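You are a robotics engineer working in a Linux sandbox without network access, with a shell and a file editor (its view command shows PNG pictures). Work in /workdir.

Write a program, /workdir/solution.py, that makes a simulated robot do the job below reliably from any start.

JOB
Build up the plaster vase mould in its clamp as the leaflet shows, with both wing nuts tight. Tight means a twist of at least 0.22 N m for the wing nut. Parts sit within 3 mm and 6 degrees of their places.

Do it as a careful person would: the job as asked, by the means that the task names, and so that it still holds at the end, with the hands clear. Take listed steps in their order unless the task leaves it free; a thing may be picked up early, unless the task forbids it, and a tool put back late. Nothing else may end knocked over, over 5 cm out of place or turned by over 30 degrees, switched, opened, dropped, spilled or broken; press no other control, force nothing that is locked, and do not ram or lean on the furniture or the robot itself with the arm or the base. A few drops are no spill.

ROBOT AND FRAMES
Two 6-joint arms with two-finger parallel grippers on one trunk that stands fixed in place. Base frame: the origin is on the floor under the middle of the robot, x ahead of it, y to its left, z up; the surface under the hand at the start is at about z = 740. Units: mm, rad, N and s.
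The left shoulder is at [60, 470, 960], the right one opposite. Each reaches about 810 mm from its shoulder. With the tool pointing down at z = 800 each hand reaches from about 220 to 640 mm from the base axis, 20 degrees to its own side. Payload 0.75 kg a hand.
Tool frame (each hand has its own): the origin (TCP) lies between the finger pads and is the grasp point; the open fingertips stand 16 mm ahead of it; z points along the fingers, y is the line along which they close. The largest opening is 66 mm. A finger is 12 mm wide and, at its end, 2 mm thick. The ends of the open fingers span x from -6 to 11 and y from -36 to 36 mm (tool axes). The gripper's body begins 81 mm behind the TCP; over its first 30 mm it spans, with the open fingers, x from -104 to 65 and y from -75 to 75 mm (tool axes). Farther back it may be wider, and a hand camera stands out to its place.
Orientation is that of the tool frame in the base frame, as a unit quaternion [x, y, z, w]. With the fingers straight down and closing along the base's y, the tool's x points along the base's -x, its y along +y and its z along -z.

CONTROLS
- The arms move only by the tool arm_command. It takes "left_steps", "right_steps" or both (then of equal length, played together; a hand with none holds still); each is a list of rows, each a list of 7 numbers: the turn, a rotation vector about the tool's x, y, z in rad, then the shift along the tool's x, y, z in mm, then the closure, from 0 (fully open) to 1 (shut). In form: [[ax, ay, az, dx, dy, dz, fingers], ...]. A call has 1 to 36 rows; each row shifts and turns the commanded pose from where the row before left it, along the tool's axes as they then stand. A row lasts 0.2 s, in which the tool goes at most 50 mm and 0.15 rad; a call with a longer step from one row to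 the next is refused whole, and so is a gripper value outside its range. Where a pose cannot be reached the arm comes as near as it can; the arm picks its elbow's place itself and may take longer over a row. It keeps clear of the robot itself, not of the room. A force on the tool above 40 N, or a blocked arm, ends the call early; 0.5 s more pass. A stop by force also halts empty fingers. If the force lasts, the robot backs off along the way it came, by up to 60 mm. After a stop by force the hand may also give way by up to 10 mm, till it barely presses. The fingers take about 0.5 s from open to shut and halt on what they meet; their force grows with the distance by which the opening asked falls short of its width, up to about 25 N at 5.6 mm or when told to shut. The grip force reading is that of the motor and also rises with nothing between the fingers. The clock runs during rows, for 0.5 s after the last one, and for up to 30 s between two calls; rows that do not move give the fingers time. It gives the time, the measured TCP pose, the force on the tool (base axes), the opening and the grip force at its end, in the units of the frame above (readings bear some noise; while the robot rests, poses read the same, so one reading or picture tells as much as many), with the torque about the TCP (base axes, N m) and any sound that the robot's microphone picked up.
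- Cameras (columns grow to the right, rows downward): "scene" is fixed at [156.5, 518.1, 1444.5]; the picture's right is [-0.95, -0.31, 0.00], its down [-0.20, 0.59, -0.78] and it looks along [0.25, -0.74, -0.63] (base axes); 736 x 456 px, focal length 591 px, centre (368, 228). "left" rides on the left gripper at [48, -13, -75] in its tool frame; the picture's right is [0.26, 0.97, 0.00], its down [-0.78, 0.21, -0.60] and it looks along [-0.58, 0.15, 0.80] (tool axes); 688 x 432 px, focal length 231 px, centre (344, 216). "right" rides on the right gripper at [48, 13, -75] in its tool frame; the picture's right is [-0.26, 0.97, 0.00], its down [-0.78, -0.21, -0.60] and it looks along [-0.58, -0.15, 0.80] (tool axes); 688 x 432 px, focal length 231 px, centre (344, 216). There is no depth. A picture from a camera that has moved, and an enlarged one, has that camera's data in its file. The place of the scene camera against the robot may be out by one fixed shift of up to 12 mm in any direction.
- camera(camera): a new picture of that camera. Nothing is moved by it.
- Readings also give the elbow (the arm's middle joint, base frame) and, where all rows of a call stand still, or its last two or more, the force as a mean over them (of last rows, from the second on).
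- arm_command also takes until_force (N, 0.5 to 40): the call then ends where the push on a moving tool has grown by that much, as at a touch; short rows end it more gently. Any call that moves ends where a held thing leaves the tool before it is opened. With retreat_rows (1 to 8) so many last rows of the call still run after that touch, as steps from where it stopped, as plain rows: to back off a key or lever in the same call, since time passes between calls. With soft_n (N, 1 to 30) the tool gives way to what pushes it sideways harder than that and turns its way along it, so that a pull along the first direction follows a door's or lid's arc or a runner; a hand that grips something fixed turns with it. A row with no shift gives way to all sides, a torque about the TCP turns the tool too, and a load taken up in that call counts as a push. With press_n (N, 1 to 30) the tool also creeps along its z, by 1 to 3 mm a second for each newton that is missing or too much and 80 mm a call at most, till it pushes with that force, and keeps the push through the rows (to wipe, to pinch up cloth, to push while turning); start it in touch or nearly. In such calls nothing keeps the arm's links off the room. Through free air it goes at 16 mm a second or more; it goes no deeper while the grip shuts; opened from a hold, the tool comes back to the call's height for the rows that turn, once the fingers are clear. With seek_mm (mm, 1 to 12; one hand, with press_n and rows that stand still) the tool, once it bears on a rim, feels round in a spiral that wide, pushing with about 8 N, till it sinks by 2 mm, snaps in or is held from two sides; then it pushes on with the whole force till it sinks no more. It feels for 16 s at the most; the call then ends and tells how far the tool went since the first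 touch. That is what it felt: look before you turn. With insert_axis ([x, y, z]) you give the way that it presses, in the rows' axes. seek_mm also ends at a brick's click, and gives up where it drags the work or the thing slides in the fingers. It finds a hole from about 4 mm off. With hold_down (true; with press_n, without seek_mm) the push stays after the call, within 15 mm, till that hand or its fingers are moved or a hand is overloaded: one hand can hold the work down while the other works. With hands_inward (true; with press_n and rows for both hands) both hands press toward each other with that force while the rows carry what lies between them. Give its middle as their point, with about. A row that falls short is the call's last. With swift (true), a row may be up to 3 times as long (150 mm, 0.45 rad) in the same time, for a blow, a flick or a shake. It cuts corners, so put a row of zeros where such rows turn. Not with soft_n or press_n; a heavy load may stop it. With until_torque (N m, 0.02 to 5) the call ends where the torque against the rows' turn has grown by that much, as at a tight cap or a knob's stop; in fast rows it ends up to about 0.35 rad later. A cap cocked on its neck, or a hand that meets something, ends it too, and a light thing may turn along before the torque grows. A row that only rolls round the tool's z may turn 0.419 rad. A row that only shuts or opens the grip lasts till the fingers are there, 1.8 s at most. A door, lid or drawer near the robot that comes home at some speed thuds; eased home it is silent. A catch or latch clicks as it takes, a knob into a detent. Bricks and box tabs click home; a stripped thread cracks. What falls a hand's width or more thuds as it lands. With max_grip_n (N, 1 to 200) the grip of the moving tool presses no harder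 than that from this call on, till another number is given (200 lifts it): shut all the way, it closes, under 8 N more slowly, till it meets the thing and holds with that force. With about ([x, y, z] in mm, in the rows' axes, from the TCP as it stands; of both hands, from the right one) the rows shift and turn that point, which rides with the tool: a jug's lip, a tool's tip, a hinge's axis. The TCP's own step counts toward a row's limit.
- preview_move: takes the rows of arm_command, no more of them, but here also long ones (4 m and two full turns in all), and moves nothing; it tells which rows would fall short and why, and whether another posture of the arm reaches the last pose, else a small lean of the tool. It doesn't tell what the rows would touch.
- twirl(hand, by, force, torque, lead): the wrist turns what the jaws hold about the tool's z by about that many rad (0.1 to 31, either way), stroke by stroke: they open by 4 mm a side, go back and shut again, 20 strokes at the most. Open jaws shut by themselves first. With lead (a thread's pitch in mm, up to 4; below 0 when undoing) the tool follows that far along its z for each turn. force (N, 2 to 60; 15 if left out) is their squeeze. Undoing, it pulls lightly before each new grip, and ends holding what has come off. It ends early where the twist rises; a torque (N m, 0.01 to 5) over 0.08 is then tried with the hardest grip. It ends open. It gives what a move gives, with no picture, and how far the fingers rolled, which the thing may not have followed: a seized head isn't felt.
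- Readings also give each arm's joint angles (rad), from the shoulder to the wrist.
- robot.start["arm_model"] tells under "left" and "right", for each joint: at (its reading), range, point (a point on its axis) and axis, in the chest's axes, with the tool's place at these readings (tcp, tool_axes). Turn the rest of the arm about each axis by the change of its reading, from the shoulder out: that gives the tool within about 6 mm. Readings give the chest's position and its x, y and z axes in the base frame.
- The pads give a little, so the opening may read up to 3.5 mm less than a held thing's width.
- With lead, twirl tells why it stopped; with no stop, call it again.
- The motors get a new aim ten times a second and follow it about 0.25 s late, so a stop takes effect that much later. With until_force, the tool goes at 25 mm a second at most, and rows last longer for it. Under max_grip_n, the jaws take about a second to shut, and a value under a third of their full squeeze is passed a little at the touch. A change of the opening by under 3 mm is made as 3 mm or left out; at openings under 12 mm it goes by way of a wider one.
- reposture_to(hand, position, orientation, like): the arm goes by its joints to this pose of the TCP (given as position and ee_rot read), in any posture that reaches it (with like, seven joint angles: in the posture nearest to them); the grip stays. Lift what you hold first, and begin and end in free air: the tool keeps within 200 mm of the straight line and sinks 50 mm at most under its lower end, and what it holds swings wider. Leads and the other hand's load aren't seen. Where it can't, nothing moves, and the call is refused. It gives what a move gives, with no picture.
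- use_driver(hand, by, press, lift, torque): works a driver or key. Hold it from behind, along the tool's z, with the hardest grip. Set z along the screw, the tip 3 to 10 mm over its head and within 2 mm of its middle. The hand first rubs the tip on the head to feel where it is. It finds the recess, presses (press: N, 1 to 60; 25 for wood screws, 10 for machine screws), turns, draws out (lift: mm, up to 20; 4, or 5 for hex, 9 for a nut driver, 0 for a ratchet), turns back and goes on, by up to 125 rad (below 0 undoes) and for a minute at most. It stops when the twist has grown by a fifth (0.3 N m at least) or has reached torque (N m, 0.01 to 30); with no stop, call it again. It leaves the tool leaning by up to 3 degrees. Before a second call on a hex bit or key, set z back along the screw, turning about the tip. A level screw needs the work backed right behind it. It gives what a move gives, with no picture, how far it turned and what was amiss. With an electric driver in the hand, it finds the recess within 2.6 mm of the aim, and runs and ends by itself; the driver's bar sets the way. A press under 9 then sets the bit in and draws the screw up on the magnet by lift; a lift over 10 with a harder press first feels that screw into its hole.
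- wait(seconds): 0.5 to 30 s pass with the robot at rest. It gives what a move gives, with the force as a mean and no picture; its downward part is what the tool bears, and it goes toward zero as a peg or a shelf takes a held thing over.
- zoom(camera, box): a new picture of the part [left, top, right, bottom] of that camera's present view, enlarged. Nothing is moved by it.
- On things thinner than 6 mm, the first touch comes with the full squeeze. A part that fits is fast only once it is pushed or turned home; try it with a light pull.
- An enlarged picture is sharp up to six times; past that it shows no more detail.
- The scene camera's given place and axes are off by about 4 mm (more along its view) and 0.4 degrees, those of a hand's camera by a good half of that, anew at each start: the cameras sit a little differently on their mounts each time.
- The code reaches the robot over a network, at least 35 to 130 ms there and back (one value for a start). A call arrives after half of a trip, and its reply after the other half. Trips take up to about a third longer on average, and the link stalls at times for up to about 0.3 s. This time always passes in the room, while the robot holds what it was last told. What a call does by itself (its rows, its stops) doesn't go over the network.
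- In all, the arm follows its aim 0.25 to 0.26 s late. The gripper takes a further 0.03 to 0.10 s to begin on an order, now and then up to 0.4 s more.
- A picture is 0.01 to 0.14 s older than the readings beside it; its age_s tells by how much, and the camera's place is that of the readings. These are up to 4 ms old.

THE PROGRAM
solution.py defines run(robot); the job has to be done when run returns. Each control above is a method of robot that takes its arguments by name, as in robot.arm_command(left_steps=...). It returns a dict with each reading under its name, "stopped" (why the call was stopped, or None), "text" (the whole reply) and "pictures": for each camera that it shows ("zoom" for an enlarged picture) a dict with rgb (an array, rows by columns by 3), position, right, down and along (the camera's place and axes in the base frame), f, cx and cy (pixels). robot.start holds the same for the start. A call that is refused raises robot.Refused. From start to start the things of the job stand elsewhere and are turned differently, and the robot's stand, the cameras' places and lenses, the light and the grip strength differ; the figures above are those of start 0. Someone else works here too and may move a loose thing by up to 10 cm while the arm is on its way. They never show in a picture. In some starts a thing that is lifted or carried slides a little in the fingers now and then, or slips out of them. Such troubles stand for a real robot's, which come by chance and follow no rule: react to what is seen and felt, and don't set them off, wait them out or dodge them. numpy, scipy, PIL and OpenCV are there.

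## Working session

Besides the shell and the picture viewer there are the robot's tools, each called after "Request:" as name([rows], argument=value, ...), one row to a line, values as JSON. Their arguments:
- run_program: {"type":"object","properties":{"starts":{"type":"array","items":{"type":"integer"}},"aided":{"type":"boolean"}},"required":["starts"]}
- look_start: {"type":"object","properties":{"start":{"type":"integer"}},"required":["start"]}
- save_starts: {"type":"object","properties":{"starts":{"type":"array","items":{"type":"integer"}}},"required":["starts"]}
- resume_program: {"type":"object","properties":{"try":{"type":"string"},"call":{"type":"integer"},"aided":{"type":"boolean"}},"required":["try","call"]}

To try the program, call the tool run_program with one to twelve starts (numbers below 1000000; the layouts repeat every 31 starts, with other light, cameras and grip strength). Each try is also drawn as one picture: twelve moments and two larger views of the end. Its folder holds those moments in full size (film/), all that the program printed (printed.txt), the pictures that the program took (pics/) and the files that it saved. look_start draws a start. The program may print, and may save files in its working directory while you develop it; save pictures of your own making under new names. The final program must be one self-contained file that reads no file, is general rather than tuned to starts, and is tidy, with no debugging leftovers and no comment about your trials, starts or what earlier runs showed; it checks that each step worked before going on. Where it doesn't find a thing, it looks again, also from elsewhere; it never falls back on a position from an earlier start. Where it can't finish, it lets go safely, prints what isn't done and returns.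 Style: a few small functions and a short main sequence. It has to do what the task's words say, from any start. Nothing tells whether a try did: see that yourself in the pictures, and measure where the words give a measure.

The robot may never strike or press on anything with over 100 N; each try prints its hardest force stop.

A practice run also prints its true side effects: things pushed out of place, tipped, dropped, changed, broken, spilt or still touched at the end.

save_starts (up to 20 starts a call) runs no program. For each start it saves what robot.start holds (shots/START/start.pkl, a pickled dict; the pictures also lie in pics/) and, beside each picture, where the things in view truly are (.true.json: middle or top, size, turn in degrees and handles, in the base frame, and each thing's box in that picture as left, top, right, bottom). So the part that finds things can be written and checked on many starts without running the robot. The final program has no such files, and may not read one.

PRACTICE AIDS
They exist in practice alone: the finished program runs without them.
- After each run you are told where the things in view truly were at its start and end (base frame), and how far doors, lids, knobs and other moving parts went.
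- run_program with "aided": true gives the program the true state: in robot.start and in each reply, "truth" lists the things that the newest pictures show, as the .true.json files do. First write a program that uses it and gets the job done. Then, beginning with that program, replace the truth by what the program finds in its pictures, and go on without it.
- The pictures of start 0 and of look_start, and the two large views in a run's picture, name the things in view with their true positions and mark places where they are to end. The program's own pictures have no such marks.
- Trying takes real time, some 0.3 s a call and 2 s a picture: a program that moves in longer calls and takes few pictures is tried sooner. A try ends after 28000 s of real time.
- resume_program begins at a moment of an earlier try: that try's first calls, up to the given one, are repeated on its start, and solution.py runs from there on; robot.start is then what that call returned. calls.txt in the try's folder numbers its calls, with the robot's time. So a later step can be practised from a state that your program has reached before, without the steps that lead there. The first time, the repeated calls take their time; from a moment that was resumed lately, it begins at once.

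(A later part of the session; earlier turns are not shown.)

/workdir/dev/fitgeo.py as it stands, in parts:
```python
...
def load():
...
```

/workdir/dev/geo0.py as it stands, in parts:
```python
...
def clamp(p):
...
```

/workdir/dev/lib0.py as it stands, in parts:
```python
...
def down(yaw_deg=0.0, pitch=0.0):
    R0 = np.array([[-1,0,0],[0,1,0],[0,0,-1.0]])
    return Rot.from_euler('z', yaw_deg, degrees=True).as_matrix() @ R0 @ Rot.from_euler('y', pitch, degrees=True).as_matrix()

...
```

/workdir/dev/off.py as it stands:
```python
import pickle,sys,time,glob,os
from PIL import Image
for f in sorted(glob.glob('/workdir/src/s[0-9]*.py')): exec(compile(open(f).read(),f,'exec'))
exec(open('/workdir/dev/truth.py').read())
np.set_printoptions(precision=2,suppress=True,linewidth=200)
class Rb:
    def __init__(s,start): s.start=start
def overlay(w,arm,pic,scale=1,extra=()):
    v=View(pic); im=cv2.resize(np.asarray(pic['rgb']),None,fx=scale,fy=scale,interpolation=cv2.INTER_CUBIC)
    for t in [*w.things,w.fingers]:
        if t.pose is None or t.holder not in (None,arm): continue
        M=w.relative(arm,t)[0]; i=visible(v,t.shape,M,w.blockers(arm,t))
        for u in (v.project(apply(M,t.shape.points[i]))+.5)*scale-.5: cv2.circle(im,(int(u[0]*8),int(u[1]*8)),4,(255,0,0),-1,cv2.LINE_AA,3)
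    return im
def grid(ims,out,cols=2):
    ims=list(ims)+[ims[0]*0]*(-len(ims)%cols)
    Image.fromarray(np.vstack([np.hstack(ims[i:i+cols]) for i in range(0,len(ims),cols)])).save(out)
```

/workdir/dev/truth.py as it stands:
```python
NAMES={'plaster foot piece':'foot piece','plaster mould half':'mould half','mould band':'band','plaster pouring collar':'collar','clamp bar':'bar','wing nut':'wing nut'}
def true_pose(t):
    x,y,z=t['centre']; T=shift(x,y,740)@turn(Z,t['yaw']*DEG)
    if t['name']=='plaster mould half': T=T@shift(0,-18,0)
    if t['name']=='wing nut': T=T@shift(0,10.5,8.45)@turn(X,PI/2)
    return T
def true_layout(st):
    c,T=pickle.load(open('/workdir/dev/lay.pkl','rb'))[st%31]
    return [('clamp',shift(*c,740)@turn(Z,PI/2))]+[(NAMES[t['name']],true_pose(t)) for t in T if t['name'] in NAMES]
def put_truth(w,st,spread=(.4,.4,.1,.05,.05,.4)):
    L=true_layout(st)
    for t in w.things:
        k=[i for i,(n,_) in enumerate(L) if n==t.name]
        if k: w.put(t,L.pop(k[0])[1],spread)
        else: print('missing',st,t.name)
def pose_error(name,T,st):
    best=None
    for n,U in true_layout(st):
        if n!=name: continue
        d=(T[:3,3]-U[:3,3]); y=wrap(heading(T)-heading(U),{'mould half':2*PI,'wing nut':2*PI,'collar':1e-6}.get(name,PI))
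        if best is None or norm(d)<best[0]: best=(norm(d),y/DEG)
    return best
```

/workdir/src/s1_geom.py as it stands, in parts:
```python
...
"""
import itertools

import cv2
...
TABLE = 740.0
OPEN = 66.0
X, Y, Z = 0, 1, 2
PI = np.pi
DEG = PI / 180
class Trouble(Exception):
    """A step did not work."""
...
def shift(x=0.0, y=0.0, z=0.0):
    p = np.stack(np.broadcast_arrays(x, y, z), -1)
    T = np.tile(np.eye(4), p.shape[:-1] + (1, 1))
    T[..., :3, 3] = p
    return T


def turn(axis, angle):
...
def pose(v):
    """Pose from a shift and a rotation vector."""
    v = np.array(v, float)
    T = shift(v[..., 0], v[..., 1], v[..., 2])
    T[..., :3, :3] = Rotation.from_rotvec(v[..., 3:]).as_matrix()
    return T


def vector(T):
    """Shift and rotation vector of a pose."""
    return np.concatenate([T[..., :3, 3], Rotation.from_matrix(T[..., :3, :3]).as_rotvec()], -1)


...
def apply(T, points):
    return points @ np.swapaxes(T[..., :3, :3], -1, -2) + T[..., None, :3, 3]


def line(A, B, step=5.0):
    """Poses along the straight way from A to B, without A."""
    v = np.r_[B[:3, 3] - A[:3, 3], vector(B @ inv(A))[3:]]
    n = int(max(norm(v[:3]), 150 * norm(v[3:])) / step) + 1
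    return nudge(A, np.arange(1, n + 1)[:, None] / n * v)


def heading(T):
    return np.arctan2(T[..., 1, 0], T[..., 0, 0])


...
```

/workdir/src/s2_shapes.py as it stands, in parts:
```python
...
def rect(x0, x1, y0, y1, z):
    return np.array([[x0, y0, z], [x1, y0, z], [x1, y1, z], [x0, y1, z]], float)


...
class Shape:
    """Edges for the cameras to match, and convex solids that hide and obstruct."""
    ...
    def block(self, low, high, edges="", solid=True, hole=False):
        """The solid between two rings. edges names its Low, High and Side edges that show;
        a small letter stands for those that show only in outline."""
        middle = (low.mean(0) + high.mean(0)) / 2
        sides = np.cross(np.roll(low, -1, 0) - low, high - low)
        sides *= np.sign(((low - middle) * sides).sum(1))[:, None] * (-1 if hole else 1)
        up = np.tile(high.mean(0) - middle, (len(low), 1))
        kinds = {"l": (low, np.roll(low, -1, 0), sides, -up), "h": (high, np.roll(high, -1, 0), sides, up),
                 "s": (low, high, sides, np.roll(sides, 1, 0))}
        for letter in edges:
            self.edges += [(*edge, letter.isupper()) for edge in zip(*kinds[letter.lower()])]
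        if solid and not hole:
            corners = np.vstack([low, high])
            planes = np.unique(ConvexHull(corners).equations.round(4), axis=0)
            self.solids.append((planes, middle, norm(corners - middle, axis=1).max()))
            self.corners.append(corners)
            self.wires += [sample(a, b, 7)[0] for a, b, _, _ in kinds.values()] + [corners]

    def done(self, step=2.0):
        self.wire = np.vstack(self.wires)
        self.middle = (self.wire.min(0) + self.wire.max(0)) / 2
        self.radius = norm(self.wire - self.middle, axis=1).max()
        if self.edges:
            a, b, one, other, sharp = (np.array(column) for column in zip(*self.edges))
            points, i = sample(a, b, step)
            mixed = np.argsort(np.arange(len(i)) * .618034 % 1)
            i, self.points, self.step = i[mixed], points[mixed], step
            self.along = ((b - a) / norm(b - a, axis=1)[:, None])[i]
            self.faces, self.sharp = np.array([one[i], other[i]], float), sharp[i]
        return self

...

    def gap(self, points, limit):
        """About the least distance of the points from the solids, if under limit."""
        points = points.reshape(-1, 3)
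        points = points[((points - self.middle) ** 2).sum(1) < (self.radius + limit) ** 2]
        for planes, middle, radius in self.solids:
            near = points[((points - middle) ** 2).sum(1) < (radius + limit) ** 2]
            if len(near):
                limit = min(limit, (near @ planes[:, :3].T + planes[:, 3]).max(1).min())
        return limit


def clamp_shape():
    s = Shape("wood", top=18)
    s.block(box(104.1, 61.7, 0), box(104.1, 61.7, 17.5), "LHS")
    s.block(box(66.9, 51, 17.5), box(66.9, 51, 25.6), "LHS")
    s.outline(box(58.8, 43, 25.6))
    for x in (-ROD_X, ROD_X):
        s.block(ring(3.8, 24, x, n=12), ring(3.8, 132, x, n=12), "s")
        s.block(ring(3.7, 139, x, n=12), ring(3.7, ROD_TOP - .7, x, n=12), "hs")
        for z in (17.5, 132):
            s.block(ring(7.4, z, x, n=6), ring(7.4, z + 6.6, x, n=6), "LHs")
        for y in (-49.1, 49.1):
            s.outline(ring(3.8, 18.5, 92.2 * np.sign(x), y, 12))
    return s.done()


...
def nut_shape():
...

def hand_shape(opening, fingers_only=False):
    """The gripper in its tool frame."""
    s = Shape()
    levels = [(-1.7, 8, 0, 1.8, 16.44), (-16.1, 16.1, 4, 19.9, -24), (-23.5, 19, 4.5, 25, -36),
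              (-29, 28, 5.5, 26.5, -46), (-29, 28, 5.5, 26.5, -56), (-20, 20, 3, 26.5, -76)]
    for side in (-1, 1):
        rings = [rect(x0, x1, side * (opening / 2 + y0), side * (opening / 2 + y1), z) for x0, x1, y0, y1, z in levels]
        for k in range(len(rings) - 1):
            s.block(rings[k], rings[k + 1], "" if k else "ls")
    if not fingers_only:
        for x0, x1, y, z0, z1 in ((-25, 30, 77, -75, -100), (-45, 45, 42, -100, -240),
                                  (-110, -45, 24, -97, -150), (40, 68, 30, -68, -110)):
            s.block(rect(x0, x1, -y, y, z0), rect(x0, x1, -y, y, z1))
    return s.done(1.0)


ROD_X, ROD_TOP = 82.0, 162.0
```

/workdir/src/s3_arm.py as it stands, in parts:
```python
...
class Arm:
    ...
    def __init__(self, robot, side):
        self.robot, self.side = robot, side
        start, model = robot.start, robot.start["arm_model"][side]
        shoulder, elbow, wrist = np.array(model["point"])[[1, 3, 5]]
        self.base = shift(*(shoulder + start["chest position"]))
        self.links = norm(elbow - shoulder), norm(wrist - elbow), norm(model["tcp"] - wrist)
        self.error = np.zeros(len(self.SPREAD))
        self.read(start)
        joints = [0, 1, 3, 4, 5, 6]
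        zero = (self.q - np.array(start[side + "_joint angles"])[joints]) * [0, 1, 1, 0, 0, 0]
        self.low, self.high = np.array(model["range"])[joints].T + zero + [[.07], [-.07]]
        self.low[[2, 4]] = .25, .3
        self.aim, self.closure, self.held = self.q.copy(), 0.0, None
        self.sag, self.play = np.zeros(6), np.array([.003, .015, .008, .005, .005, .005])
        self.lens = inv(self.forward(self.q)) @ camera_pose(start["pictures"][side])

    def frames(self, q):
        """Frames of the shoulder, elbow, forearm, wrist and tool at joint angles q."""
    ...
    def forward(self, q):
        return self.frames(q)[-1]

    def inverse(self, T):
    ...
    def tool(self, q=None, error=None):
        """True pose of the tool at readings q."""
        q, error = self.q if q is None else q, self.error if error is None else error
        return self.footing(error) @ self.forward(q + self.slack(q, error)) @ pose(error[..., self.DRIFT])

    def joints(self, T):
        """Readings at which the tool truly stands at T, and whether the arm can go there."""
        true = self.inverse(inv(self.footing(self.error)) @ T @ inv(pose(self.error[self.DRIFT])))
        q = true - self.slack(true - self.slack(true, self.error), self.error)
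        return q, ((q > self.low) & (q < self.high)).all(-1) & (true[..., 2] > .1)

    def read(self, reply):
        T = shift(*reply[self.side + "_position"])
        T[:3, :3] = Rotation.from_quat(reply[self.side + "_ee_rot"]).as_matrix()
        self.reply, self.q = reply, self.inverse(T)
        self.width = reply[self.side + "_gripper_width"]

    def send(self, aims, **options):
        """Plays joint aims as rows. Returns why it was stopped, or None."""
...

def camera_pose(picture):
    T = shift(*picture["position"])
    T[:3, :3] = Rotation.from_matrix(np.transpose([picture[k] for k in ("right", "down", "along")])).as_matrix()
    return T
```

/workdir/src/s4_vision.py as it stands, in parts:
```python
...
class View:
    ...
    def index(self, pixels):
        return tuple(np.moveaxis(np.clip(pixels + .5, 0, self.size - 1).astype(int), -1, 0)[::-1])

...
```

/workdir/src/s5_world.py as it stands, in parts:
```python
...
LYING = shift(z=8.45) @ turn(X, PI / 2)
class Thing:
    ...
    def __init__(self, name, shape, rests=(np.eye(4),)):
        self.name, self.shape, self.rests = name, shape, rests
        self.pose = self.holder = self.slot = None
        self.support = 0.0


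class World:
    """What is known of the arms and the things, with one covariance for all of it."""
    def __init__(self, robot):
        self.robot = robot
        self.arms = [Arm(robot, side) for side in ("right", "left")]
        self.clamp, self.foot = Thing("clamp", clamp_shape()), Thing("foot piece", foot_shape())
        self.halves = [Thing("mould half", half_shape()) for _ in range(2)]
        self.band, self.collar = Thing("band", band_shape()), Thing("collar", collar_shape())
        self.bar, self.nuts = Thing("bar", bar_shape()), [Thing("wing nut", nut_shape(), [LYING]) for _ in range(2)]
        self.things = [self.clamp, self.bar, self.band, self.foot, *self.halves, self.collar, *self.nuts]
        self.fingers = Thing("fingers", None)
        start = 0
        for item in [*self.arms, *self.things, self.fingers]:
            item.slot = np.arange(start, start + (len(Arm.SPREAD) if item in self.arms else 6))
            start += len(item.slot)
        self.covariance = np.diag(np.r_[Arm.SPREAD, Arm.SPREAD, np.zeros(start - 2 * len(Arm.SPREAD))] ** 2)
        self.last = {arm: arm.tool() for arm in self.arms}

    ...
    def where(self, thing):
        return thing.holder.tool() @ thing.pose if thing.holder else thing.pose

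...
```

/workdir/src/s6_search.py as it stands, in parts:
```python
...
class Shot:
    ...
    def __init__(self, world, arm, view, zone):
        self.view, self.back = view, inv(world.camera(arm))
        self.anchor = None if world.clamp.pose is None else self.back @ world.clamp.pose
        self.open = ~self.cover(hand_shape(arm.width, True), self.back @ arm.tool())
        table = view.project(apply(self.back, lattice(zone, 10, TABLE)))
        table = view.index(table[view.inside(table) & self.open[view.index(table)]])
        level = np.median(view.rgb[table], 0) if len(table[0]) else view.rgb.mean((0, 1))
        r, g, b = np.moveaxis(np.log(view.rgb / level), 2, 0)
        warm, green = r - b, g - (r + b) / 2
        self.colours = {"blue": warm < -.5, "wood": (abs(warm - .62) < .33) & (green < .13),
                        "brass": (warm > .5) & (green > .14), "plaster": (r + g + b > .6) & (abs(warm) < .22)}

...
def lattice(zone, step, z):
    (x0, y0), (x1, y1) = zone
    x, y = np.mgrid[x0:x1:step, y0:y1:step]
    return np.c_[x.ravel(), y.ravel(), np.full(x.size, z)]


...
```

```bash
cd /workdir; python3 - <<'E'
s=open('src/s3_arm.py').read()
s=s.replace("""        self.sag, self.play = np.zeros(6), np.array([.003, .015, .008, .005, .005, .005])
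""","""        self.sag, self.way = np.array([0, -.008, 0, 0, 0, 0]), np.zeros(6)
        self.play = np.array([.003, .019, .005, .004, .004, .003])
""")
a=s.index("def camera_pose")
s=s[:a].rstrip()+'''

    def follow(self, path, touching=False, **options):
        """Drives the joints along a path, aiming past it by their friction and sag."""
        aims = []
        for step, q in zip(np.diff([self.q, *path], axis=0), path):
            self.way = np.clip(self.way + step / .002, -1, 1)
            aims.append(q + self.sag + self.play * self.way)
        stopped = self.send([*aims, aims[-1]], **options)
        if stopped and not options:
            raise Trouble(f"the {self.side} arm was stopped: {stopped}")
        if not stopped and not touching:
            self.sag += .6 * (self.aim - self.q - self.sag - self.play * self.way)
        return stopped

    def move(self, *poses, step=8.0, **options):
        """Goes straight from pose to pose."""
        poses = [self.tool(), *poses]
        path, possible = self.joints(np.concatenate([line(A, B, step) for A, B in zip(poses, poses[1:])]))
        if abs(np.diff([self.q, *path], axis=0)).max() > 1 or not np.isfinite(path).all():
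            raise Trouble(f"the {self.side} arm cannot go straight there")
        return self.follow(np.clip(path, self.low - [.03, .03, .1, .03, .1, .03], self.high + .03), **options)

    def offset(self, T, point, q=None):
        """The shift of a point of the tool, and the turn, that would bring the tool to T."""
        now = self.tool(q)
        return np.concatenate([(apply(T, point[None]) - apply(now, point[None]))[..., 0, :],
                               vector(T @ inv(now))[..., 3:]], -1)

    def trim(self, T, point, within, tries=8):
        """Corrects the pose until each part of its offset lies within the given bounds.
        The joints move by jerks, so the finer ones do most of it."""
        jerk = np.array([.003, .006, .013, .006, .009, .005])
        for _ in range(tries):
            miss = self.offset(T, point) / within
            if abs(miss).max() < 1:
                return True
            J = (miss - self.offset(T, point, self.q + 1e-4 * np.eye(6)) / within).T / 1e-4
            choices = []
            for used in itertools.product((0, 1), repeat=6):
                step = np.linalg.lstsq(J * used, miss, rcond=None)[0]
                choices.append((((miss - J @ step) ** 2).sum() + ((J * used * jerk) ** 2).sum() / 12, used, step))
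            step = min(choices[1:])[2]
            way = np.where(abs(step) > 1e-6, np.sign(step), self.way)
            aim = self.aim + step + self.play * (way - self.way)
            self.way = way
            if self.send([aim, aim]):
                raise Trouble(f"the {self.side} arm was stopped: {self.reply['stopped']}")
        return abs(self.offset(T, point) / within).max() < 1

    def grip(self, opening, force=200):
        self.closure = float(np.clip(1 - opening / OPEN, 0, 1))
        self.send([self.aim] * 3, max_grip_n=force)


'''+s[a:]
open('src/s3_arm.py','w').write(s)

s=open('src/s2_shapes.py').read()
a=s.index("    def gap(self"); b=s.index("def clamp_shape")
s=s[:a]+'''    def gaps(self, points, limit):
        """For each row of points, about its least distance from the solids, if under limit."""
        gaps = np.full(len(points), float(limit))
        rows, columns = np.nonzero(((points > self.low - limit) & (points < self.high + limit)).all(-1))
        points = points[rows, columns]
        for planes, low, high in self.solids:
            near = ((points > low - limit) & (points < high + limit)).all(-1)
            np.minimum.at(gaps, rows[near], (points[near] @ planes[:, :3].T + planes[:, 3]).max(1))
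        return gaps


'''+s[b:]
s=s.replace("self.solids.append((planes, middle, norm(corners - middle, axis=1).max()))","self.solids.append((planes, corners.min(0), corners.max(0)))")
s=s.replace("""        self.middle = (self.wire.min(0) + self.wire.max(0)) / 2
""","""        self.low, self.high = self.wire.min(0), self.wire.max(0)
        self.middle = (self.low + self.high) / 2
""")
a=s.index("def hand_shape"); 
s=s[:a]+'''@functools.lru_cache(64)
def finger_shape(opening):
    """The fingers in their tool frame."""
    s = Shape()
    levels = [(-1.7, 8, 0, 1.8, 16.44), (-16.1, 16.1, 4, 19.9, -24), (-23.5, 19, 4.5, 25, -36),
              (-29, 28, 5.5, 26.5, -46), (-29, 28, 5.5, 26.5, -56), (-20, 20, 3, 26.5, -76)]
    for side in (-1, 1):
        rings = [rect(x0, x1, side * (opening / 2 + y0), side * (opening / 2 + y1), z) for x0, x1, y0, y1, z in levels]
        for k in range(len(rings) - 1):
            s.block(rings[k], rings[k + 1], "" if k else "ls")
    return s.done(1.0)


def body_shape():
    """The gripper's body, its camera and the wrist in the tool frame, with a margin."""
    s = Shape()
    for x0, x1, y, z0, z1 in ((-30, 35, 82, -70, -105), (-50, 50, 47, -95, -245),
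                              (-115, -45, 29, -92, -155), (40, 73, 35, -63, -115)):
        s.block(rect(x0, x1, -y, y, z0), rect(x0, x1, -y, y, z1))
    return s.done()


def fence_shape(back):
    """Room kept free round the work, measured from the clamp along the base's axes: the leaflets
    from back onwards, the other tools on the left and the slab roller on the right."""
    s = Shape()
    s.block(rect(back, 400, -265, 165, 0), rect(back + 135, 400, -265, 165, 270))
    s.block(rect(260, 400, 165, 600, 0), rect(165, 400, 165, 600, 275))
    s.block(rect(-110, 260, 320, 600, 0), rect(-110, 260, 320, 600, 35))
    s.block(rect(30, 80, 355, 405, 0), rect(30, 80, 355, 405, 195))
    s.block(rect(100, 400, -600, -290, 0), rect(100, 400, -600, -290, 130))
    return s.done()
'''
open('src/s2_shapes.py','w').write(s)
s=open('src/s1_geom.py').read()
s=s.replace("import itertools\n","import functools\nimport itertools\n").replace("OPEN = 66.0\n","OPEN = 66.0\nROD_X, ROD_TOP = 82.0, 162.0\n")
open('src/s1_geom.py','w').write(s)
for f in ('src/s5_world.py','src/s6_search.py'):
    s=open(f).read(); s=s.replace("hand_shape(arm.width, True)","finger_shape(arm.width)"); open(f,'w').write(s)
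E
export OMP_NUM_THREADS=1; python3 - <<'E'
exec(open('/workdir/dev/off.py').read())
L=pickle.load(open('/workdir/runs/009_start1/log.pkl','rb')); w=World(Rb(L['start'])); A=w.arms[0]
print(A.links,A.low,A.high,A.base[:3,3], len(body_shape().wire), len(finger_shape(30).wire),[len(t.shape.wire) for t in w.things])
for st in range(20):
    T=true_layout(st); c=T[0][1][:2,3]
    print(st,c,' '.join('%s(%d,%d,%d)'%(n[:2],*(U[:2,3]-c),heading(U)/DEG) for n,U in T[1:]))
E
```

```text
(np.float64(305.8076846647252), np.float64(300.0652262425621), np.float64(199.71214284564675)) [-2.98 -1.55  0.25 -2.98  0.3  -2.98] [2.98 1.35 2.84 2.98 2.13 2.98] [  59.9 -469.9  959.9] 568 542 [1100, 160, 352, 368, 288, 288, 408, 208, 208]
0 [ 440. -130.] fo(96,-208,-92) mo(68,228,-50) mo(46,168,177) ba(-118,-220,98) co(-99,208,76) ba(-182,-7,-95) wi(-117,125,118) wi(118,50,-128)
1 [490. -80.] fo(56,-204,92) mo(88,182,34) mo(-28,201,126) ba(-137,-176,-116) co(-162,191,-86) ba(-160,35,-84) wi(91,-12,-152) wi(-153,251,-124)
2 [440. -30.] fo(118,-182,-85) mo(71,99,-19) mo(-44,228,-46) ba(-112,-171,-118) co(73,246,38) ba(-135,39,-116) wi(116,0,-162) wi(-43,155,50)
3 [490. -80.] fo(63,-197,-102) mo(40,203,-98) mo(-7,211,103) ba(-150,-235,19) co(-187,267,4) ba(-173,4,-87) wi(-180,218,9) wi(-116,91,59)
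4 [440. -30.] fo(35,-201,-108) mo(47,163,57) mo(-48,241,92) ba(-128,-215,-96) co(115,270,178) ba(-187,88,-85) wi(-47,139,-155) wi(-150,-76,115)
5 [440. -30.] fo(78,-190,-3) mo(98,240,14) mo(-74,232,144) ba(-138,-167,-19) co(111,154,136) ba(-145,47,86) wi(-178,253,117) wi(114,40,-123)
6 [490. -80.] fo(75,-202,-29) mo(-122,-17,-97) mo(-16,205,118) ba(-130,-183,-149) co(-158,264,-161) ba(-181,13,-94) wi(142,168,-74) wi(84,19,-6)
7 [490.  70.] fo(90,-165,96) mo(49,207,175) mo(-161,229,-46) ba(-71,-193,99) co(-93,-15,67) ba(-179,30,-91) wi(-55,189,-31) wi(-101,139,-12)
8 [490. -80.] fo(27,-188,-8) mo(111,205,144) mo(-89,128,86) ba(-155,-223,89) co(-109,-45,121) ba(-186,-29,-90) wi(107,-98,-162) wi(-50,-223,-93)
9 [440.  20.] fo(69,-222,83) mo(63,163,-39) mo(84,249,3) ba(-139,-215,69) co(-80,188,-23) ba(-174,-20,-92) wi(-109,119,4) wi(-113,255,126)
10 [490.  20.] fo(77,-217,-106) mo(85,158,149) mo(-24,263,124) ba(-94,-215,100) co(-172,166,-75) ba(-160,-14,-105) wi(-133,255,74) wi(-81,112,51)
11 [440. -30.] fo(60,-196,-127) mo(-10,205,-54) mo(112,-18,76) ba(-97,-189,94) co(-134,187,11) ba(-185,4,-84) wi(-148,261,74) wi(-185,-225,-103)
12 [490. -80.] fo(34,-180,-89) mo(12,228,21) mo(-69,183,86) ba(-105,-205,-73) co(-186,237,105) ba(-132,2,-93) wi(141,-110,-83) wi(101,-47,-82)
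13 [440. -30.] fo(68,-195,72) mo(122,47,-96) mo(-43,227,-82) ba(-95,-173,-97) co(-145,191,57) ba(-144,14,-104) wi(145,-98,173) wi(-82,-275,153)
14 [440. -80.] fo(37,-195,160) mo(39,292,-179) mo(1,181,66) ba(-160,-197,-176) co(-114,189,-157) ba(-134,12,-106) wi(111,-8,104) wi(67,153,144)
15 [490.  20.] fo(46,-171,-25) mo(41,181,59) mo(-109,151,-25) ba(-147,-184,-87) co(-112,268,-114) ba(-188,-9,-83) wi(-184,-253,0) wi(-188,156,-2)
16 [440.  70.] fo(83,-188,98) mo(39,229,147) mo(76,143,176) ba(-121,-182,23) co(-158,207,3) ba(-164,15,-90) wi(-104,-35,168) wi(114,-74,112)
17 [ 540. -130.] fo(87,-201,-51) mo(110,251,-96) mo(-26,248,-73) ba(-64,-169,-97) co(-110,261,-170) ba(-157,30,68) wi(-128,180,-84) wi(-166,-122,-52)
18 [ 440. -130.] fo(33,-217,-180) mo(110,222,140) mo(-59,178,-85) ba(-148,-167,-83) co(119,11,-9) ba(-182,72,-97) wi(-141,-64,59) wi(-96,236,-108)
19 [490.  20.] fo(57,-183,-14) mo(63,103,-26) mo(24,242,-118) ba(-160,-179,179) co(-156,255,5) ba(-134,82,-104) wi(-135,-70,141) wi(-44,-230,-126)
```

```bash
cd /workdir; cat > src/s7_plan.py <<'E'

# --------------------------------------------------------------- planning

Grasp = collections.namedtuple("Grasp", "pose width opening final")
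BACK, LIFT = 65.0, 35.0


def grasps(point, depth, yaws, leans, width, opening, final=True):
    """Grasps whose pads meet at a point, depth behind the fingertips. The fingers close across
    the heading yaw and lean along it; only a final grasp may put the thing in its place."""
    return [Grasp(shift(*point) @ turn(Z, yaw * DEG) @ turn(Y, PI - lean * DEG) @ shift(-3.15, 0, depth - 16.44),
                  width, opening, final) for yaw in yaws for lean in leans]


AROUND, LEANS = range(0, 360, 15), range(-32, 33, 8)
GRASPS = {
    "foot piece": grasps((0, 0, 24.5), 5, AROUND, LEANS, 36, 56),
    "mould half": grasps((0, 22, 72), 11, (0, 180), range(-30, 31, 5), 28, 42),
    "band": [g for y in (-1, 1) for yaw in (-1, 1)
             for g in grasps((0, 52 * y, 9), 5, [90 * yaw], -y * yaw * np.arange(10, 41, 5), 11.5, 30)],
    "collar": grasps((0, 0, 16), 6, AROUND, LEANS, 54, OPEN),
    "bar": grasps((0, 0, 9), 5, (0, 180), range(-36, 37, 4), 46, 64),
    "wing nut": grasps((0, 0, 7.5), 4, (0, 180), range(-28, 29, 4), 17, 32)
    + grasps((0, 0, 16), 4.5, (-90, 90), [s * a for s in (-1, 1) for a in (40, 45, 50, 70, 90, 110)], 38, 54, False)}
BODY = body_shape()


def obstacles(world, but=()):
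    """(shape, pose) of all that a hand has to keep clear of."""
    found = [(t.shape, t.pose) for t in world.things if t.pose is not None and not t.holder and t not in but]
    if world.clamp.pose is not None:
        found.append((fence_shape(world.back), shift(*world.clamp.pose[:3, 3])))
    return found


def clearance(shape, T, others, limit=25.0):
    """For each pose of a shape, its distance from the nearest of the others, if under limit."""
    gaps = np.full(len(T), limit)
    for other, U in others:
        M = inv(U) @ T
        middle = apply(M, shape.middle[None])[:, 0]
        near = norm(middle - middle.clip(other.low, other.high), axis=1) < shape.radius + limit
        if near.any():
            gaps[near] = np.min([gaps[near], other.gaps(apply(M[near], shape.wire), limit),
                                 shape.gaps(apply(inv(M[near]), other.wire), limit)], 0)
    return gaps


def arm_clearance(arm, T, others):
    """The same for the gripper's body and the forearm, and with the table."""
    _, elbow, wrist, _, _ = arm.frames(arm.joints(T)[0])
    forearm = np.linspace(elbow[:, :3, 3], wrist[:, :3, 3], 16, axis=1)
    gaps = [shape.gaps(apply(inv(U), forearm), 75) - 50 for shape, U in others]
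    return np.min([clearance(BODY, T, others), apply(T, np.vstack(BODY.corners))[..., 2].min(-1) - TABLE, *gaps], 0)


def strain(arm, T):
    """How awkward it is to work at the tool poses T; infinite if the arm cannot."""
    q, possible = arm.joints(T)
    F, cost = arm.forward(q), 6 * (1 + T[..., 2, 2])
    for q in (q, arm.inverse(shift(z=LIFT) @ F), arm.inverse(F @ shift(z=-BACK))):
        room = np.minimum(q - arm.low, arm.high - q)
        possible &= (room > 0).all(-1)
        cost = cost + (np.maximum(0, 1 - room / [.3, .1, .4, 2.2, .4, .5]) ** 2).sum(-1)
    return np.where(possible & (T[..., 2, 2] < -.6), cost, np.inf)


def crowding(world, arm, thing, T, grasp, stacked):
    """The cost of what stands near the hand while it works on a thing that lies at T."""
    T = T @ grasp.pose
    T = np.array([T, shift(z=LIFT) @ T, T @ shift(z=-BACK / 2), T @ shift(z=-BACK)])
    loose = obstacles(world, [thing, *(t for t in world.things if t.placed and stacked)])
    gap = min(arm_clearance(arm, T, obstacles(world, [thing])).min() + 2,
              clearance(finger_shape(grasp.opening), T, loose).min())
    return 30 / (gap + 2) - 1 if gap > 1 else np.inf


def free_spots(world, thing):
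    """Poses on the table in which a thing could be set down."""
    points = lattice(world.clamp.pose[:2, 3] + [[-170, -200], [101, 251]], 45, TABLE)
    room = np.min([shape.gaps(apply(inv(U), points[:, None] + [0, 0, 10]), 200)
                   for shape, U in obstacles(world, [thing])], 0)
    T = shift(*points[room > thing.shape.radius + 15].T)[:, None] @ turn(Z, np.arange(12) * PI / 6)
    return np.concatenate([T.reshape(-1, 4, 4) @ rest for rest in thing.rests[:2]])


def cheapest(cost, goals):
    """The best chain of (stop, grasp) pairs from stop 0 to one of the next few, given the cost of each pair."""
    value = np.full(len(cost), np.inf)
    for _ in range(5):
        value[1:1 + goals] = 0
        onward = cost + value[:, None] + 12
        total = cost + onward.min(0)
        value = total.min(1)
    chain, stop = [], 0
    while np.isfinite(value[0]) and not 1 <= stop <= goals and len(chain) < 10:
        grasp = total[stop].argmin()
        chain += [(stop, grasp), (onward[:, grasp].argmin(), grasp)]
        stop = chain[-1][0]
    return chain, value[0]


def plan(world, thing, goals):
    """The first leg of the best way to bring a thing to one of its goals: the arm, the grasp,
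    and the number of the goal or else a pose in which to set the thing down on the way."""
    options = list(itertools.product(world.arms, GRASPS[thing.name]))
    poses = np.array([g.pose for g in GRASPS[thing.name]])
    for relay in (False, True):
        stops = np.array([thing.pose, *goals, *(free_spots(world, thing) if relay else [])])
        cost = np.hstack([strain(arm, stops[:, None] @ poses) for arm in world.arms])
        cost[1:1 + len(goals), [not g.final for _, g in options]] = np.inf
        checked = set()
        while True:
            chain, total = cheapest(cost, len(goals))
            if checked.issuperset(chain):
                break
            for stop, k in set(chain) - checked:
                cost[stop, k] += crowding(world, options[k][0], thing, stops[stop], options[k][1],
                                          1 <= stop <= len(goals))
            checked.update(chain)
        if chain and (relay or total < 30):
            stop, k = chain[1]
            return *options[k], stop - 1 if stop <= len(goals) else None, stops[stop]
    raise Trouble(f"found no way to move the {thing.name}")


def eased(length):
    """Fractions of a way, slow at both ends, one for each row."""
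    return (1 - np.cos(np.linspace(0, PI, int(length / 22) + 3))) / 2


def rising(arm, q, height):
    """Joint path that raises the hand from q, drawing it in where the arm would be too short."""
    T, wrist = arm.forward(q), arm.frames(q)[2][:3, 3] - arm.base[:3, 3]
    up = height * eased(height)
    reach = np.sqrt(np.maximum(max(norm(wrist), 590) ** 2 - (wrist[2] + up) ** 2, 0)) / norm(wrist[:2])
    path = arm.inverse(shift(*np.outer(wrist[:2], np.minimum(reach - 1, 0)), up) @ T)
    return np.clip(path, np.minimum(arm.low, q), np.maximum(arm.high, q))


def travel(world, arm, T):
    """Takes the hand to T: up, across and down, as high as it has to go."""
    q, possible = arm.joints(T)
    if not possible:
        raise Trouble(f"the {arm.side} arm does not reach")
    others = obstacles(world)

    def rated(path):
        U = arm.tool(path)
        gaps = [arm_clearance(arm, U, others) + 5, clearance(finger_shape(round(arm.width)), U, others)]
        if arm.held:
            gaps.append(clearance(arm.held.shape, U @ arm.held.pose, others))
        gaps = np.min(gaps, 0)
        return path, ((25 - gaps) ** 2).sum() / 10 + 1e4 * (gaps.min() < 0)

    heights = (0, 40, 80, 130, 190)
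    ups, downs = ([rated(rising(arm, end, h)) for h in heights] for end in (arm.q, q))
    best = None, 1e4
    for i, j in sorted(itertools.product(range(len(heights)), repeat=2), key=sum):
        (up, up_cost), (down, down_cost) = ups[i], downs[j]
        cost = up_cost + down_cost + (heights[i] + heights[j]) / 4
        if cost < best[1]:
            turned = down[-1] - up[-1]
            across, more = rated(up[-1] + turned * eased(norm(turned * [600, 600, 400, 250, 250, 250]))[:, None])
            if cost + more < best[1]:
                best = [*up[1:] * (i > 0), *across[1:], *down[-2::-1] * (j > 0)], cost + more
    if best[0] is None:
        raise Trouble(f"found no clear way for the {arm.side} arm")
    arm.follow(best[0])
E
python3 - <<'E'
s=open('/workdir/src/s7_plan.py').read()
s=s.replace("best = [*up[1:] * (i > 0), *across[1:], *down[-2::-1] * (j > 0)], cost + more","best = [*up[1:-1], *across, *down[-2::-1]], cost + more")
s=s.replace("int(length / 22) + 3))) / 2","int(np.ceil(length / 22)) + 2))) / 2")
open('/workdir/src/s7_plan.py','w').write(s)
s=open('/workdir/src/s1_geom.py').read()
s=s.replace("import functools\n","import collections\nimport functools\n"); open('/workdir/src/s1_geom.py','w').write(s)
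s=open('/workdir/src/s2_shapes.py').read()
s=s.replace("def fence_shape","@functools.lru_cache(4)\ndef fence_shape").replace("""    s.block(rect(100, 400, -600, -290, 0), rect(100, 400, -600, -290, 130))
    return s.done()
""","""    s.block(rect(100, 400, -600, -290, 0), rect(100, 400, -600, -290, 130))
    s.wires = s.corners
    return s.done()
"""); open('/workdir/src/s2_shapes.py','w').write(s)
s=open('/workdir/src/s5_world.py').read()
s=s.replace("        self.support = 0.0\n","        self.support, self.placed = 0.0, False\n").replace("nut_shape(), [LYING])","nut_shape(), [LYING, np.eye(4)])")
s=s.replace("        self.last = {arm","        self.back = 136\n        self.last = {arm")
open('/workdir/src/s5_world.py','w').write(s)
E
cat > dev/tplan.py <<'E'
exec(open('/workdir/dev/off.py').read())
L=pickle.load(open('/workdir/runs/009_start1/log.pkl','rb'))
def lean(T): return np.arccos(-T[2,2])/DEG
for st in map(int,sys.argv[1:]):
    w=World(Rb(L['start'])); put_truth(w,st); C=w.clamp.pose; t0=time.time(); out=''
    for t in w.things[1:]:
        P=apply(t.pose,t.shape.wire)-C[:3,3]; P=P[(P[:,1]>-265)&(P[:,1]<165)]
        if len(P): w.back=max(w.back,int((P[:,0]-.5*P[:,2]).max()+10))
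    sym=lambda z:[C@shift(z=z)@turn(Z,a) for a in (0,PI)]
    nutg=lambda s:[C@shift(s*82,0,159)@turn(Z,a) for a in np.arange(24)*PI/12]
    jobs=[(w.foot,sym(18)),(w.halves[0],sym(36)[1:]),(w.halves[1],sym(36)[:1]),(w.band,sym(80.5)),(w.collar,[C@shift(z=111)@turn(Z,a) for a in np.arange(24)*PI/12]),(w.bar,sym(140)),(w.nuts[0],nutg(1)),(w.nuts[1],nutg(-1))]
    for t,goals in jobs:
        out+='|'+t.name[:2]
        for leg in range(4):
            try: arm,g,k,T=plan(w,t,goals)
            except Trouble: out+=' FAIL'; t.pose=goals[0]; break
            out+=' %s%d/%d'%(arm.side[0],lean(t.pose@g.pose),lean(T@g.pose)); t.pose=T
            if k is not None: break
        t.placed=True
    print(st,w.back,out,round(time.time()-t0),flush=True)
E
export OMP_NUM_THREADS=1 OPENBLAS_NUM_THREADS=1
(timeout 500 python3 dev/tplan.py 0 1 2 3 4 5 6 7 8 9 > /tmp/o1 2>&1 &) ; timeout 500 python3 dev/tplan.py 10 11 12 13 14 15 16 17 18 19; sleep 20; cat /tmp/o1
```

```text
10 140 |fo r31/31|mo FAIL|mo l14/14|ba r19/19|co l15/15|ba l24/24|wi l40/50 l8/8|wi FAIL 14
11 136 |fo r0/0|mo l19/19|mo FAIL|ba r10/10|co l24/24|ba r11/11|wi l40/50 l8/8|wi r40/50 r0/0 51
12 151 |fo r0/0|mo FAIL|mo r24/24|ba r9/9|co r31/31|ba r31/31|wi FAIL|wi FAIL 15
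13 176 |fo r0/0|mo FAIL|mo l9/9|ba r10/10|co l24/24|ba l35/35|wi FAIL|wi r0/0 l40/50 r0/0 97
14 142 |fo r0/0|mo FAIL|mo r24/24|ba r9/9|co r15/15|ba r19/19|wi FAIL|wi FAIL 16
15 136 |fo r31/31|mo l24/24|mo l9/9|ba r19/19|co l15/15|ba l19/19|wi r40/50 l8/8|wi l40/50 r11/11 33
16 146 |fo FAIL|mo l0/0|mo l0/0|ba l10/10|co l8/8|ba l8/8|wi FAIL|wi FAIL 14
17 163 |fo r0/0|mo FAIL|mo FAIL|ba r10/10|co l0/0 r31/31|ba r15/15|wi l40/50 r24/24|wi r0/0 r40/50 r4/4 131
18 153 |fo r0/0|mo FAIL|mo l4/4 r29/29|ba r9/9|co FAIL|ba r0/0|wi r19/19 r40/50 r8/8|wi l40/50 r0/0 123
0 147 |fo r0/0|mo FAIL|mo FAIL|ba r9/9|co r15/15|ba r0/0|wi l0/0 r40/50 r8/8|wi FAIL 123
1 136 |fo r0/0|mo FAIL|mo FAIL|ba r9/9|co r24/24|ba r11/11|wi FAIL|wi l40/50 r0/0 22
2 172 |fo r0/0|mo l4/4 l24/24|mo l14/14|ba r9/9|co l24/24|ba l24/24|wi FAIL|wi FAIL 12
3 136 |fo r0/0|mo FAIL|mo FAIL|ba r9/9|co l31/31|ba r11/11|wi r40/50 l24/24|wi l19/19 l40/50 r0/0 145
4 136 |fo r0/0|mo FAIL|mo l14/14|ba r9/9|co l24/24|ba r11/11|wi l45/44 l8/8|wi r0/0 l40/50 r0/0 114
```

```bash
cd /workdir; pkill -f tplan; cat > dev/tplan2.py <<'E'
exec(open('/workdir/dev/tplan.py').read().split("for st in")[0])
def why(w,t,T,stacked):
    out=[]
    for arm in w.arms:
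        G=GRASPS[t.name]; c=strain(arm,T@np.array([g.pose for g in G])); ok=np.flatnonzero(np.isfinite(c)); best=(-99,'')
        for k in ok:
            U=T@G[k].pose; U=np.array([U, shift(z=LIFT) @ U, U @ shift(z=-BACK / 2), U @ shift(z=-BACK)])
            names=[o.name for o in w.things if o is not t]+['fence']; r=[]
            for n,o in zip(names,obstacles(w,[t])):
                r+=[(arm_clearance(arm,U,[o]).min()+2,'body-'+n),(clearance(finger_shape(G[k].opening),U,[o]).min(),'fing-'+n)]
            m=min(r)
            if m[0]>best[0]: best=(round(float(m[0]),1),m[1],int(lean(U[0])),round(float(c[k]),1))
        out.append((arm.side[0],len(ok),*best))
    return out
for st in map(int,sys.argv[1:]):
    w=World(Rb(L['start'])); put_truth(w,st); C=w.clamp.pose
    for t in w.things[1:]:
        P=apply(t.pose,t.shape.wire)-C[:3,3]; P=P[(P[:,1]>-265)&(P[:,1]<165)]
        if len(P): w.back=max(w.back,int((P[:,0]-.5*P[:,2]).max()+10))
    for t,g in ((w.foot,C@shift(z=18)),(w.halves[0],C@shift(z=36)@turn(Z,PI)),(w.halves[1],C@shift(z=36)),(w.band,C@shift(z=80.5)),(w.collar,C@shift(z=111)),(w.bar,C@shift(z=140)),(w.nuts[0],C@shift(82,0,159)),(w.nuts[1],C@shift(-82,0,159))):
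        if t in (w.halves+w.nuts): print(st,t.name,(t.pose[:2,3]).round(),why(w,t,t.pose,0),why(w,t,g,1) if t in w.halves else '')
        t.pose=g
E
export OMP_NUM_THREADS=1 OPENBLAS_NUM_THREADS=1; python3 dev/tplan2.py 0 1 10 12 14 16
```

```text
0 mould half [508.  98.] [('r', 0, -99, ''), ('l', 13, 9.4, 'body-fence', 15, 0.2)] [('r', 20, 25.0, 'fing-band', 9, 0.1), ('l', 0, -99, '')]
0 mould half [487.  39.] [('r', 3, -14.3, 'body-clamp', 24, 3.4), ('l', 9, -8.6, 'body-clamp', 9, 3.0)] [('r', 24, 3.7, 'fing-mould half', 4, 0.0), ('l', 0, -99, '')]
0 wing nut [323.  -5.] [('r', 4, 17.1, 'fing-clamp', 19, 0.4), ('l', 9, 17.1, 'fing-clamp', 19, 0.4)] 
0 wing nut [558. -79.] [('r', 0, -99, ''), ('l', 0, -99, '')] 
1 mould half [578. 102.] [('r', 0, -99, ''), ('l', 6, 21.4, 'body-clamp', 19, 2.3)] [('r', 11, 25.0, 'fing-band', 9, 0.3), ('l', 0, -99, '')]
1 mould half [462. 122.] [('r', 0, -99, ''), ('l', 18, 25.0, 'fing-band', 29, 2.8)] [('r', 15, 3.7, 'fing-mould half', 4, 1.1), ('l', 0, -99, '')]
1 wing nut [582. -92.] [('r', 0, -99, ''), ('l', 0, -99, '')] 
1 wing nut [337. 171.] [('r', 0, -99, ''), ('l', 8, 23.2, 'fing-fence', 19, 0.4)] 
10 mould half [575. 178.] [('r', 0, -99, ''), ('l', 6, 3.7, 'body-clamp', 4, 0.2)] [('r', 0, -99, ''), ('l', 5, 16.4, 'fing-clamp', 19, 1.9)]
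10 mould half [466. 283.] [('r', 0, -99, ''), ('l', 26, 25.0, 'fing-band', 29, 1.9)] [('r', 6, -1.8, 'fing-mould half', 19, 1.1), ('l', 10, 3.4, 'fing-mould half', 10, 1.5)]
10 wing nut [357. 276.] [('r', 0, -99, ''), ('l', 10, 20.9, 'fing-fence', 19, 0.4)] 
10 wing nut [409. 133.] [('r', 0, -99, ''), ('l', 3, 0.1, 'body-bar', 19, 4.4)] 
12 mould half [502. 148.] [('r', 0, -99, ''), ('l', 22, 25.0, 'fing-band', 4, 0.0)] [('r', 11, 25.0, 'fing-band', 9, 0.3), ('l', 0, -99, '')]
12 mould half [421. 104.] [('r', 4, 17.0, 'body-clamp', 25, 2.4), ('l', 24, 25.0, 'fing-band', 29, 0.8)] [('r', 15, 3.7, 'fing-mould half', 4, 1.1), ('l', 0, -99, '')]
12 wing nut [ 631. -191.] [('r', 8, -7.9, 'body-bar', 19, 0.7), ('l', 0, -99, '')] 
12 wing nut [ 591. -128.] [('r', 8, -35.7, 'body-bar', 19, 0.4), ('l', 0, -99, '')] 
14 mould half [480. 213.] [('r', 0, -99, ''), ('l', 22, 4.2, 'body-fence', 29, 1.0)] [('r', 16, 25.0, 'fing-band', 9, 0.1), ('l', 0, -99, '')]
14 mould half [441. 102.] [('r', 3, 8.2, 'body-clamp', 24, 5.7), ('l', 26, 25.0, 'fing-band', 4, 0.0)] [('r', 19, 3.7, 'fing-mould half', 4, 0.0), ('l', 4, -2.1, 'fing-mould half', 24, 1.1)]
14 wing nut [552. -89.] [('r', 2, -14.4, 'body-collar', 20, 0.4), ('l', 0, -99, '')] 
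14 wing nut [508.  74.] [('r', 0, -99, ''), ('l', 0, -99, '')] 
16 mould half [480. 299.] [('r', 0, -99, ''), ('l', 16, 25.0, 'fing-band', 24, 3.5)] [('r', 1, 7.2, 'fing-clamp', 29, 2.4), ('l', 14, 25.0, 'fing-band', 9, 0.1)]
16 mould half [516. 214.] [('r', 0, -99, ''), ('l', 18, 14.1, 'body-clamp', 0, 0.4)] [('r', 5, -1.8, 'fing-mould half', 19, 1.7), ('l', 18, 3.7, 'fing-mould half', 4, 0.0)]
16 wing nut [336.  35.] [('r', 3, -3.8, 'body-mould half', 19, 0.9), ('l', 12, -3.8, 'body-mould half', 19, 0.4)] 
16 wing nut [554.  -5.] [('r', 0, -99, ''), ('l', 0, -99, '')] 
```

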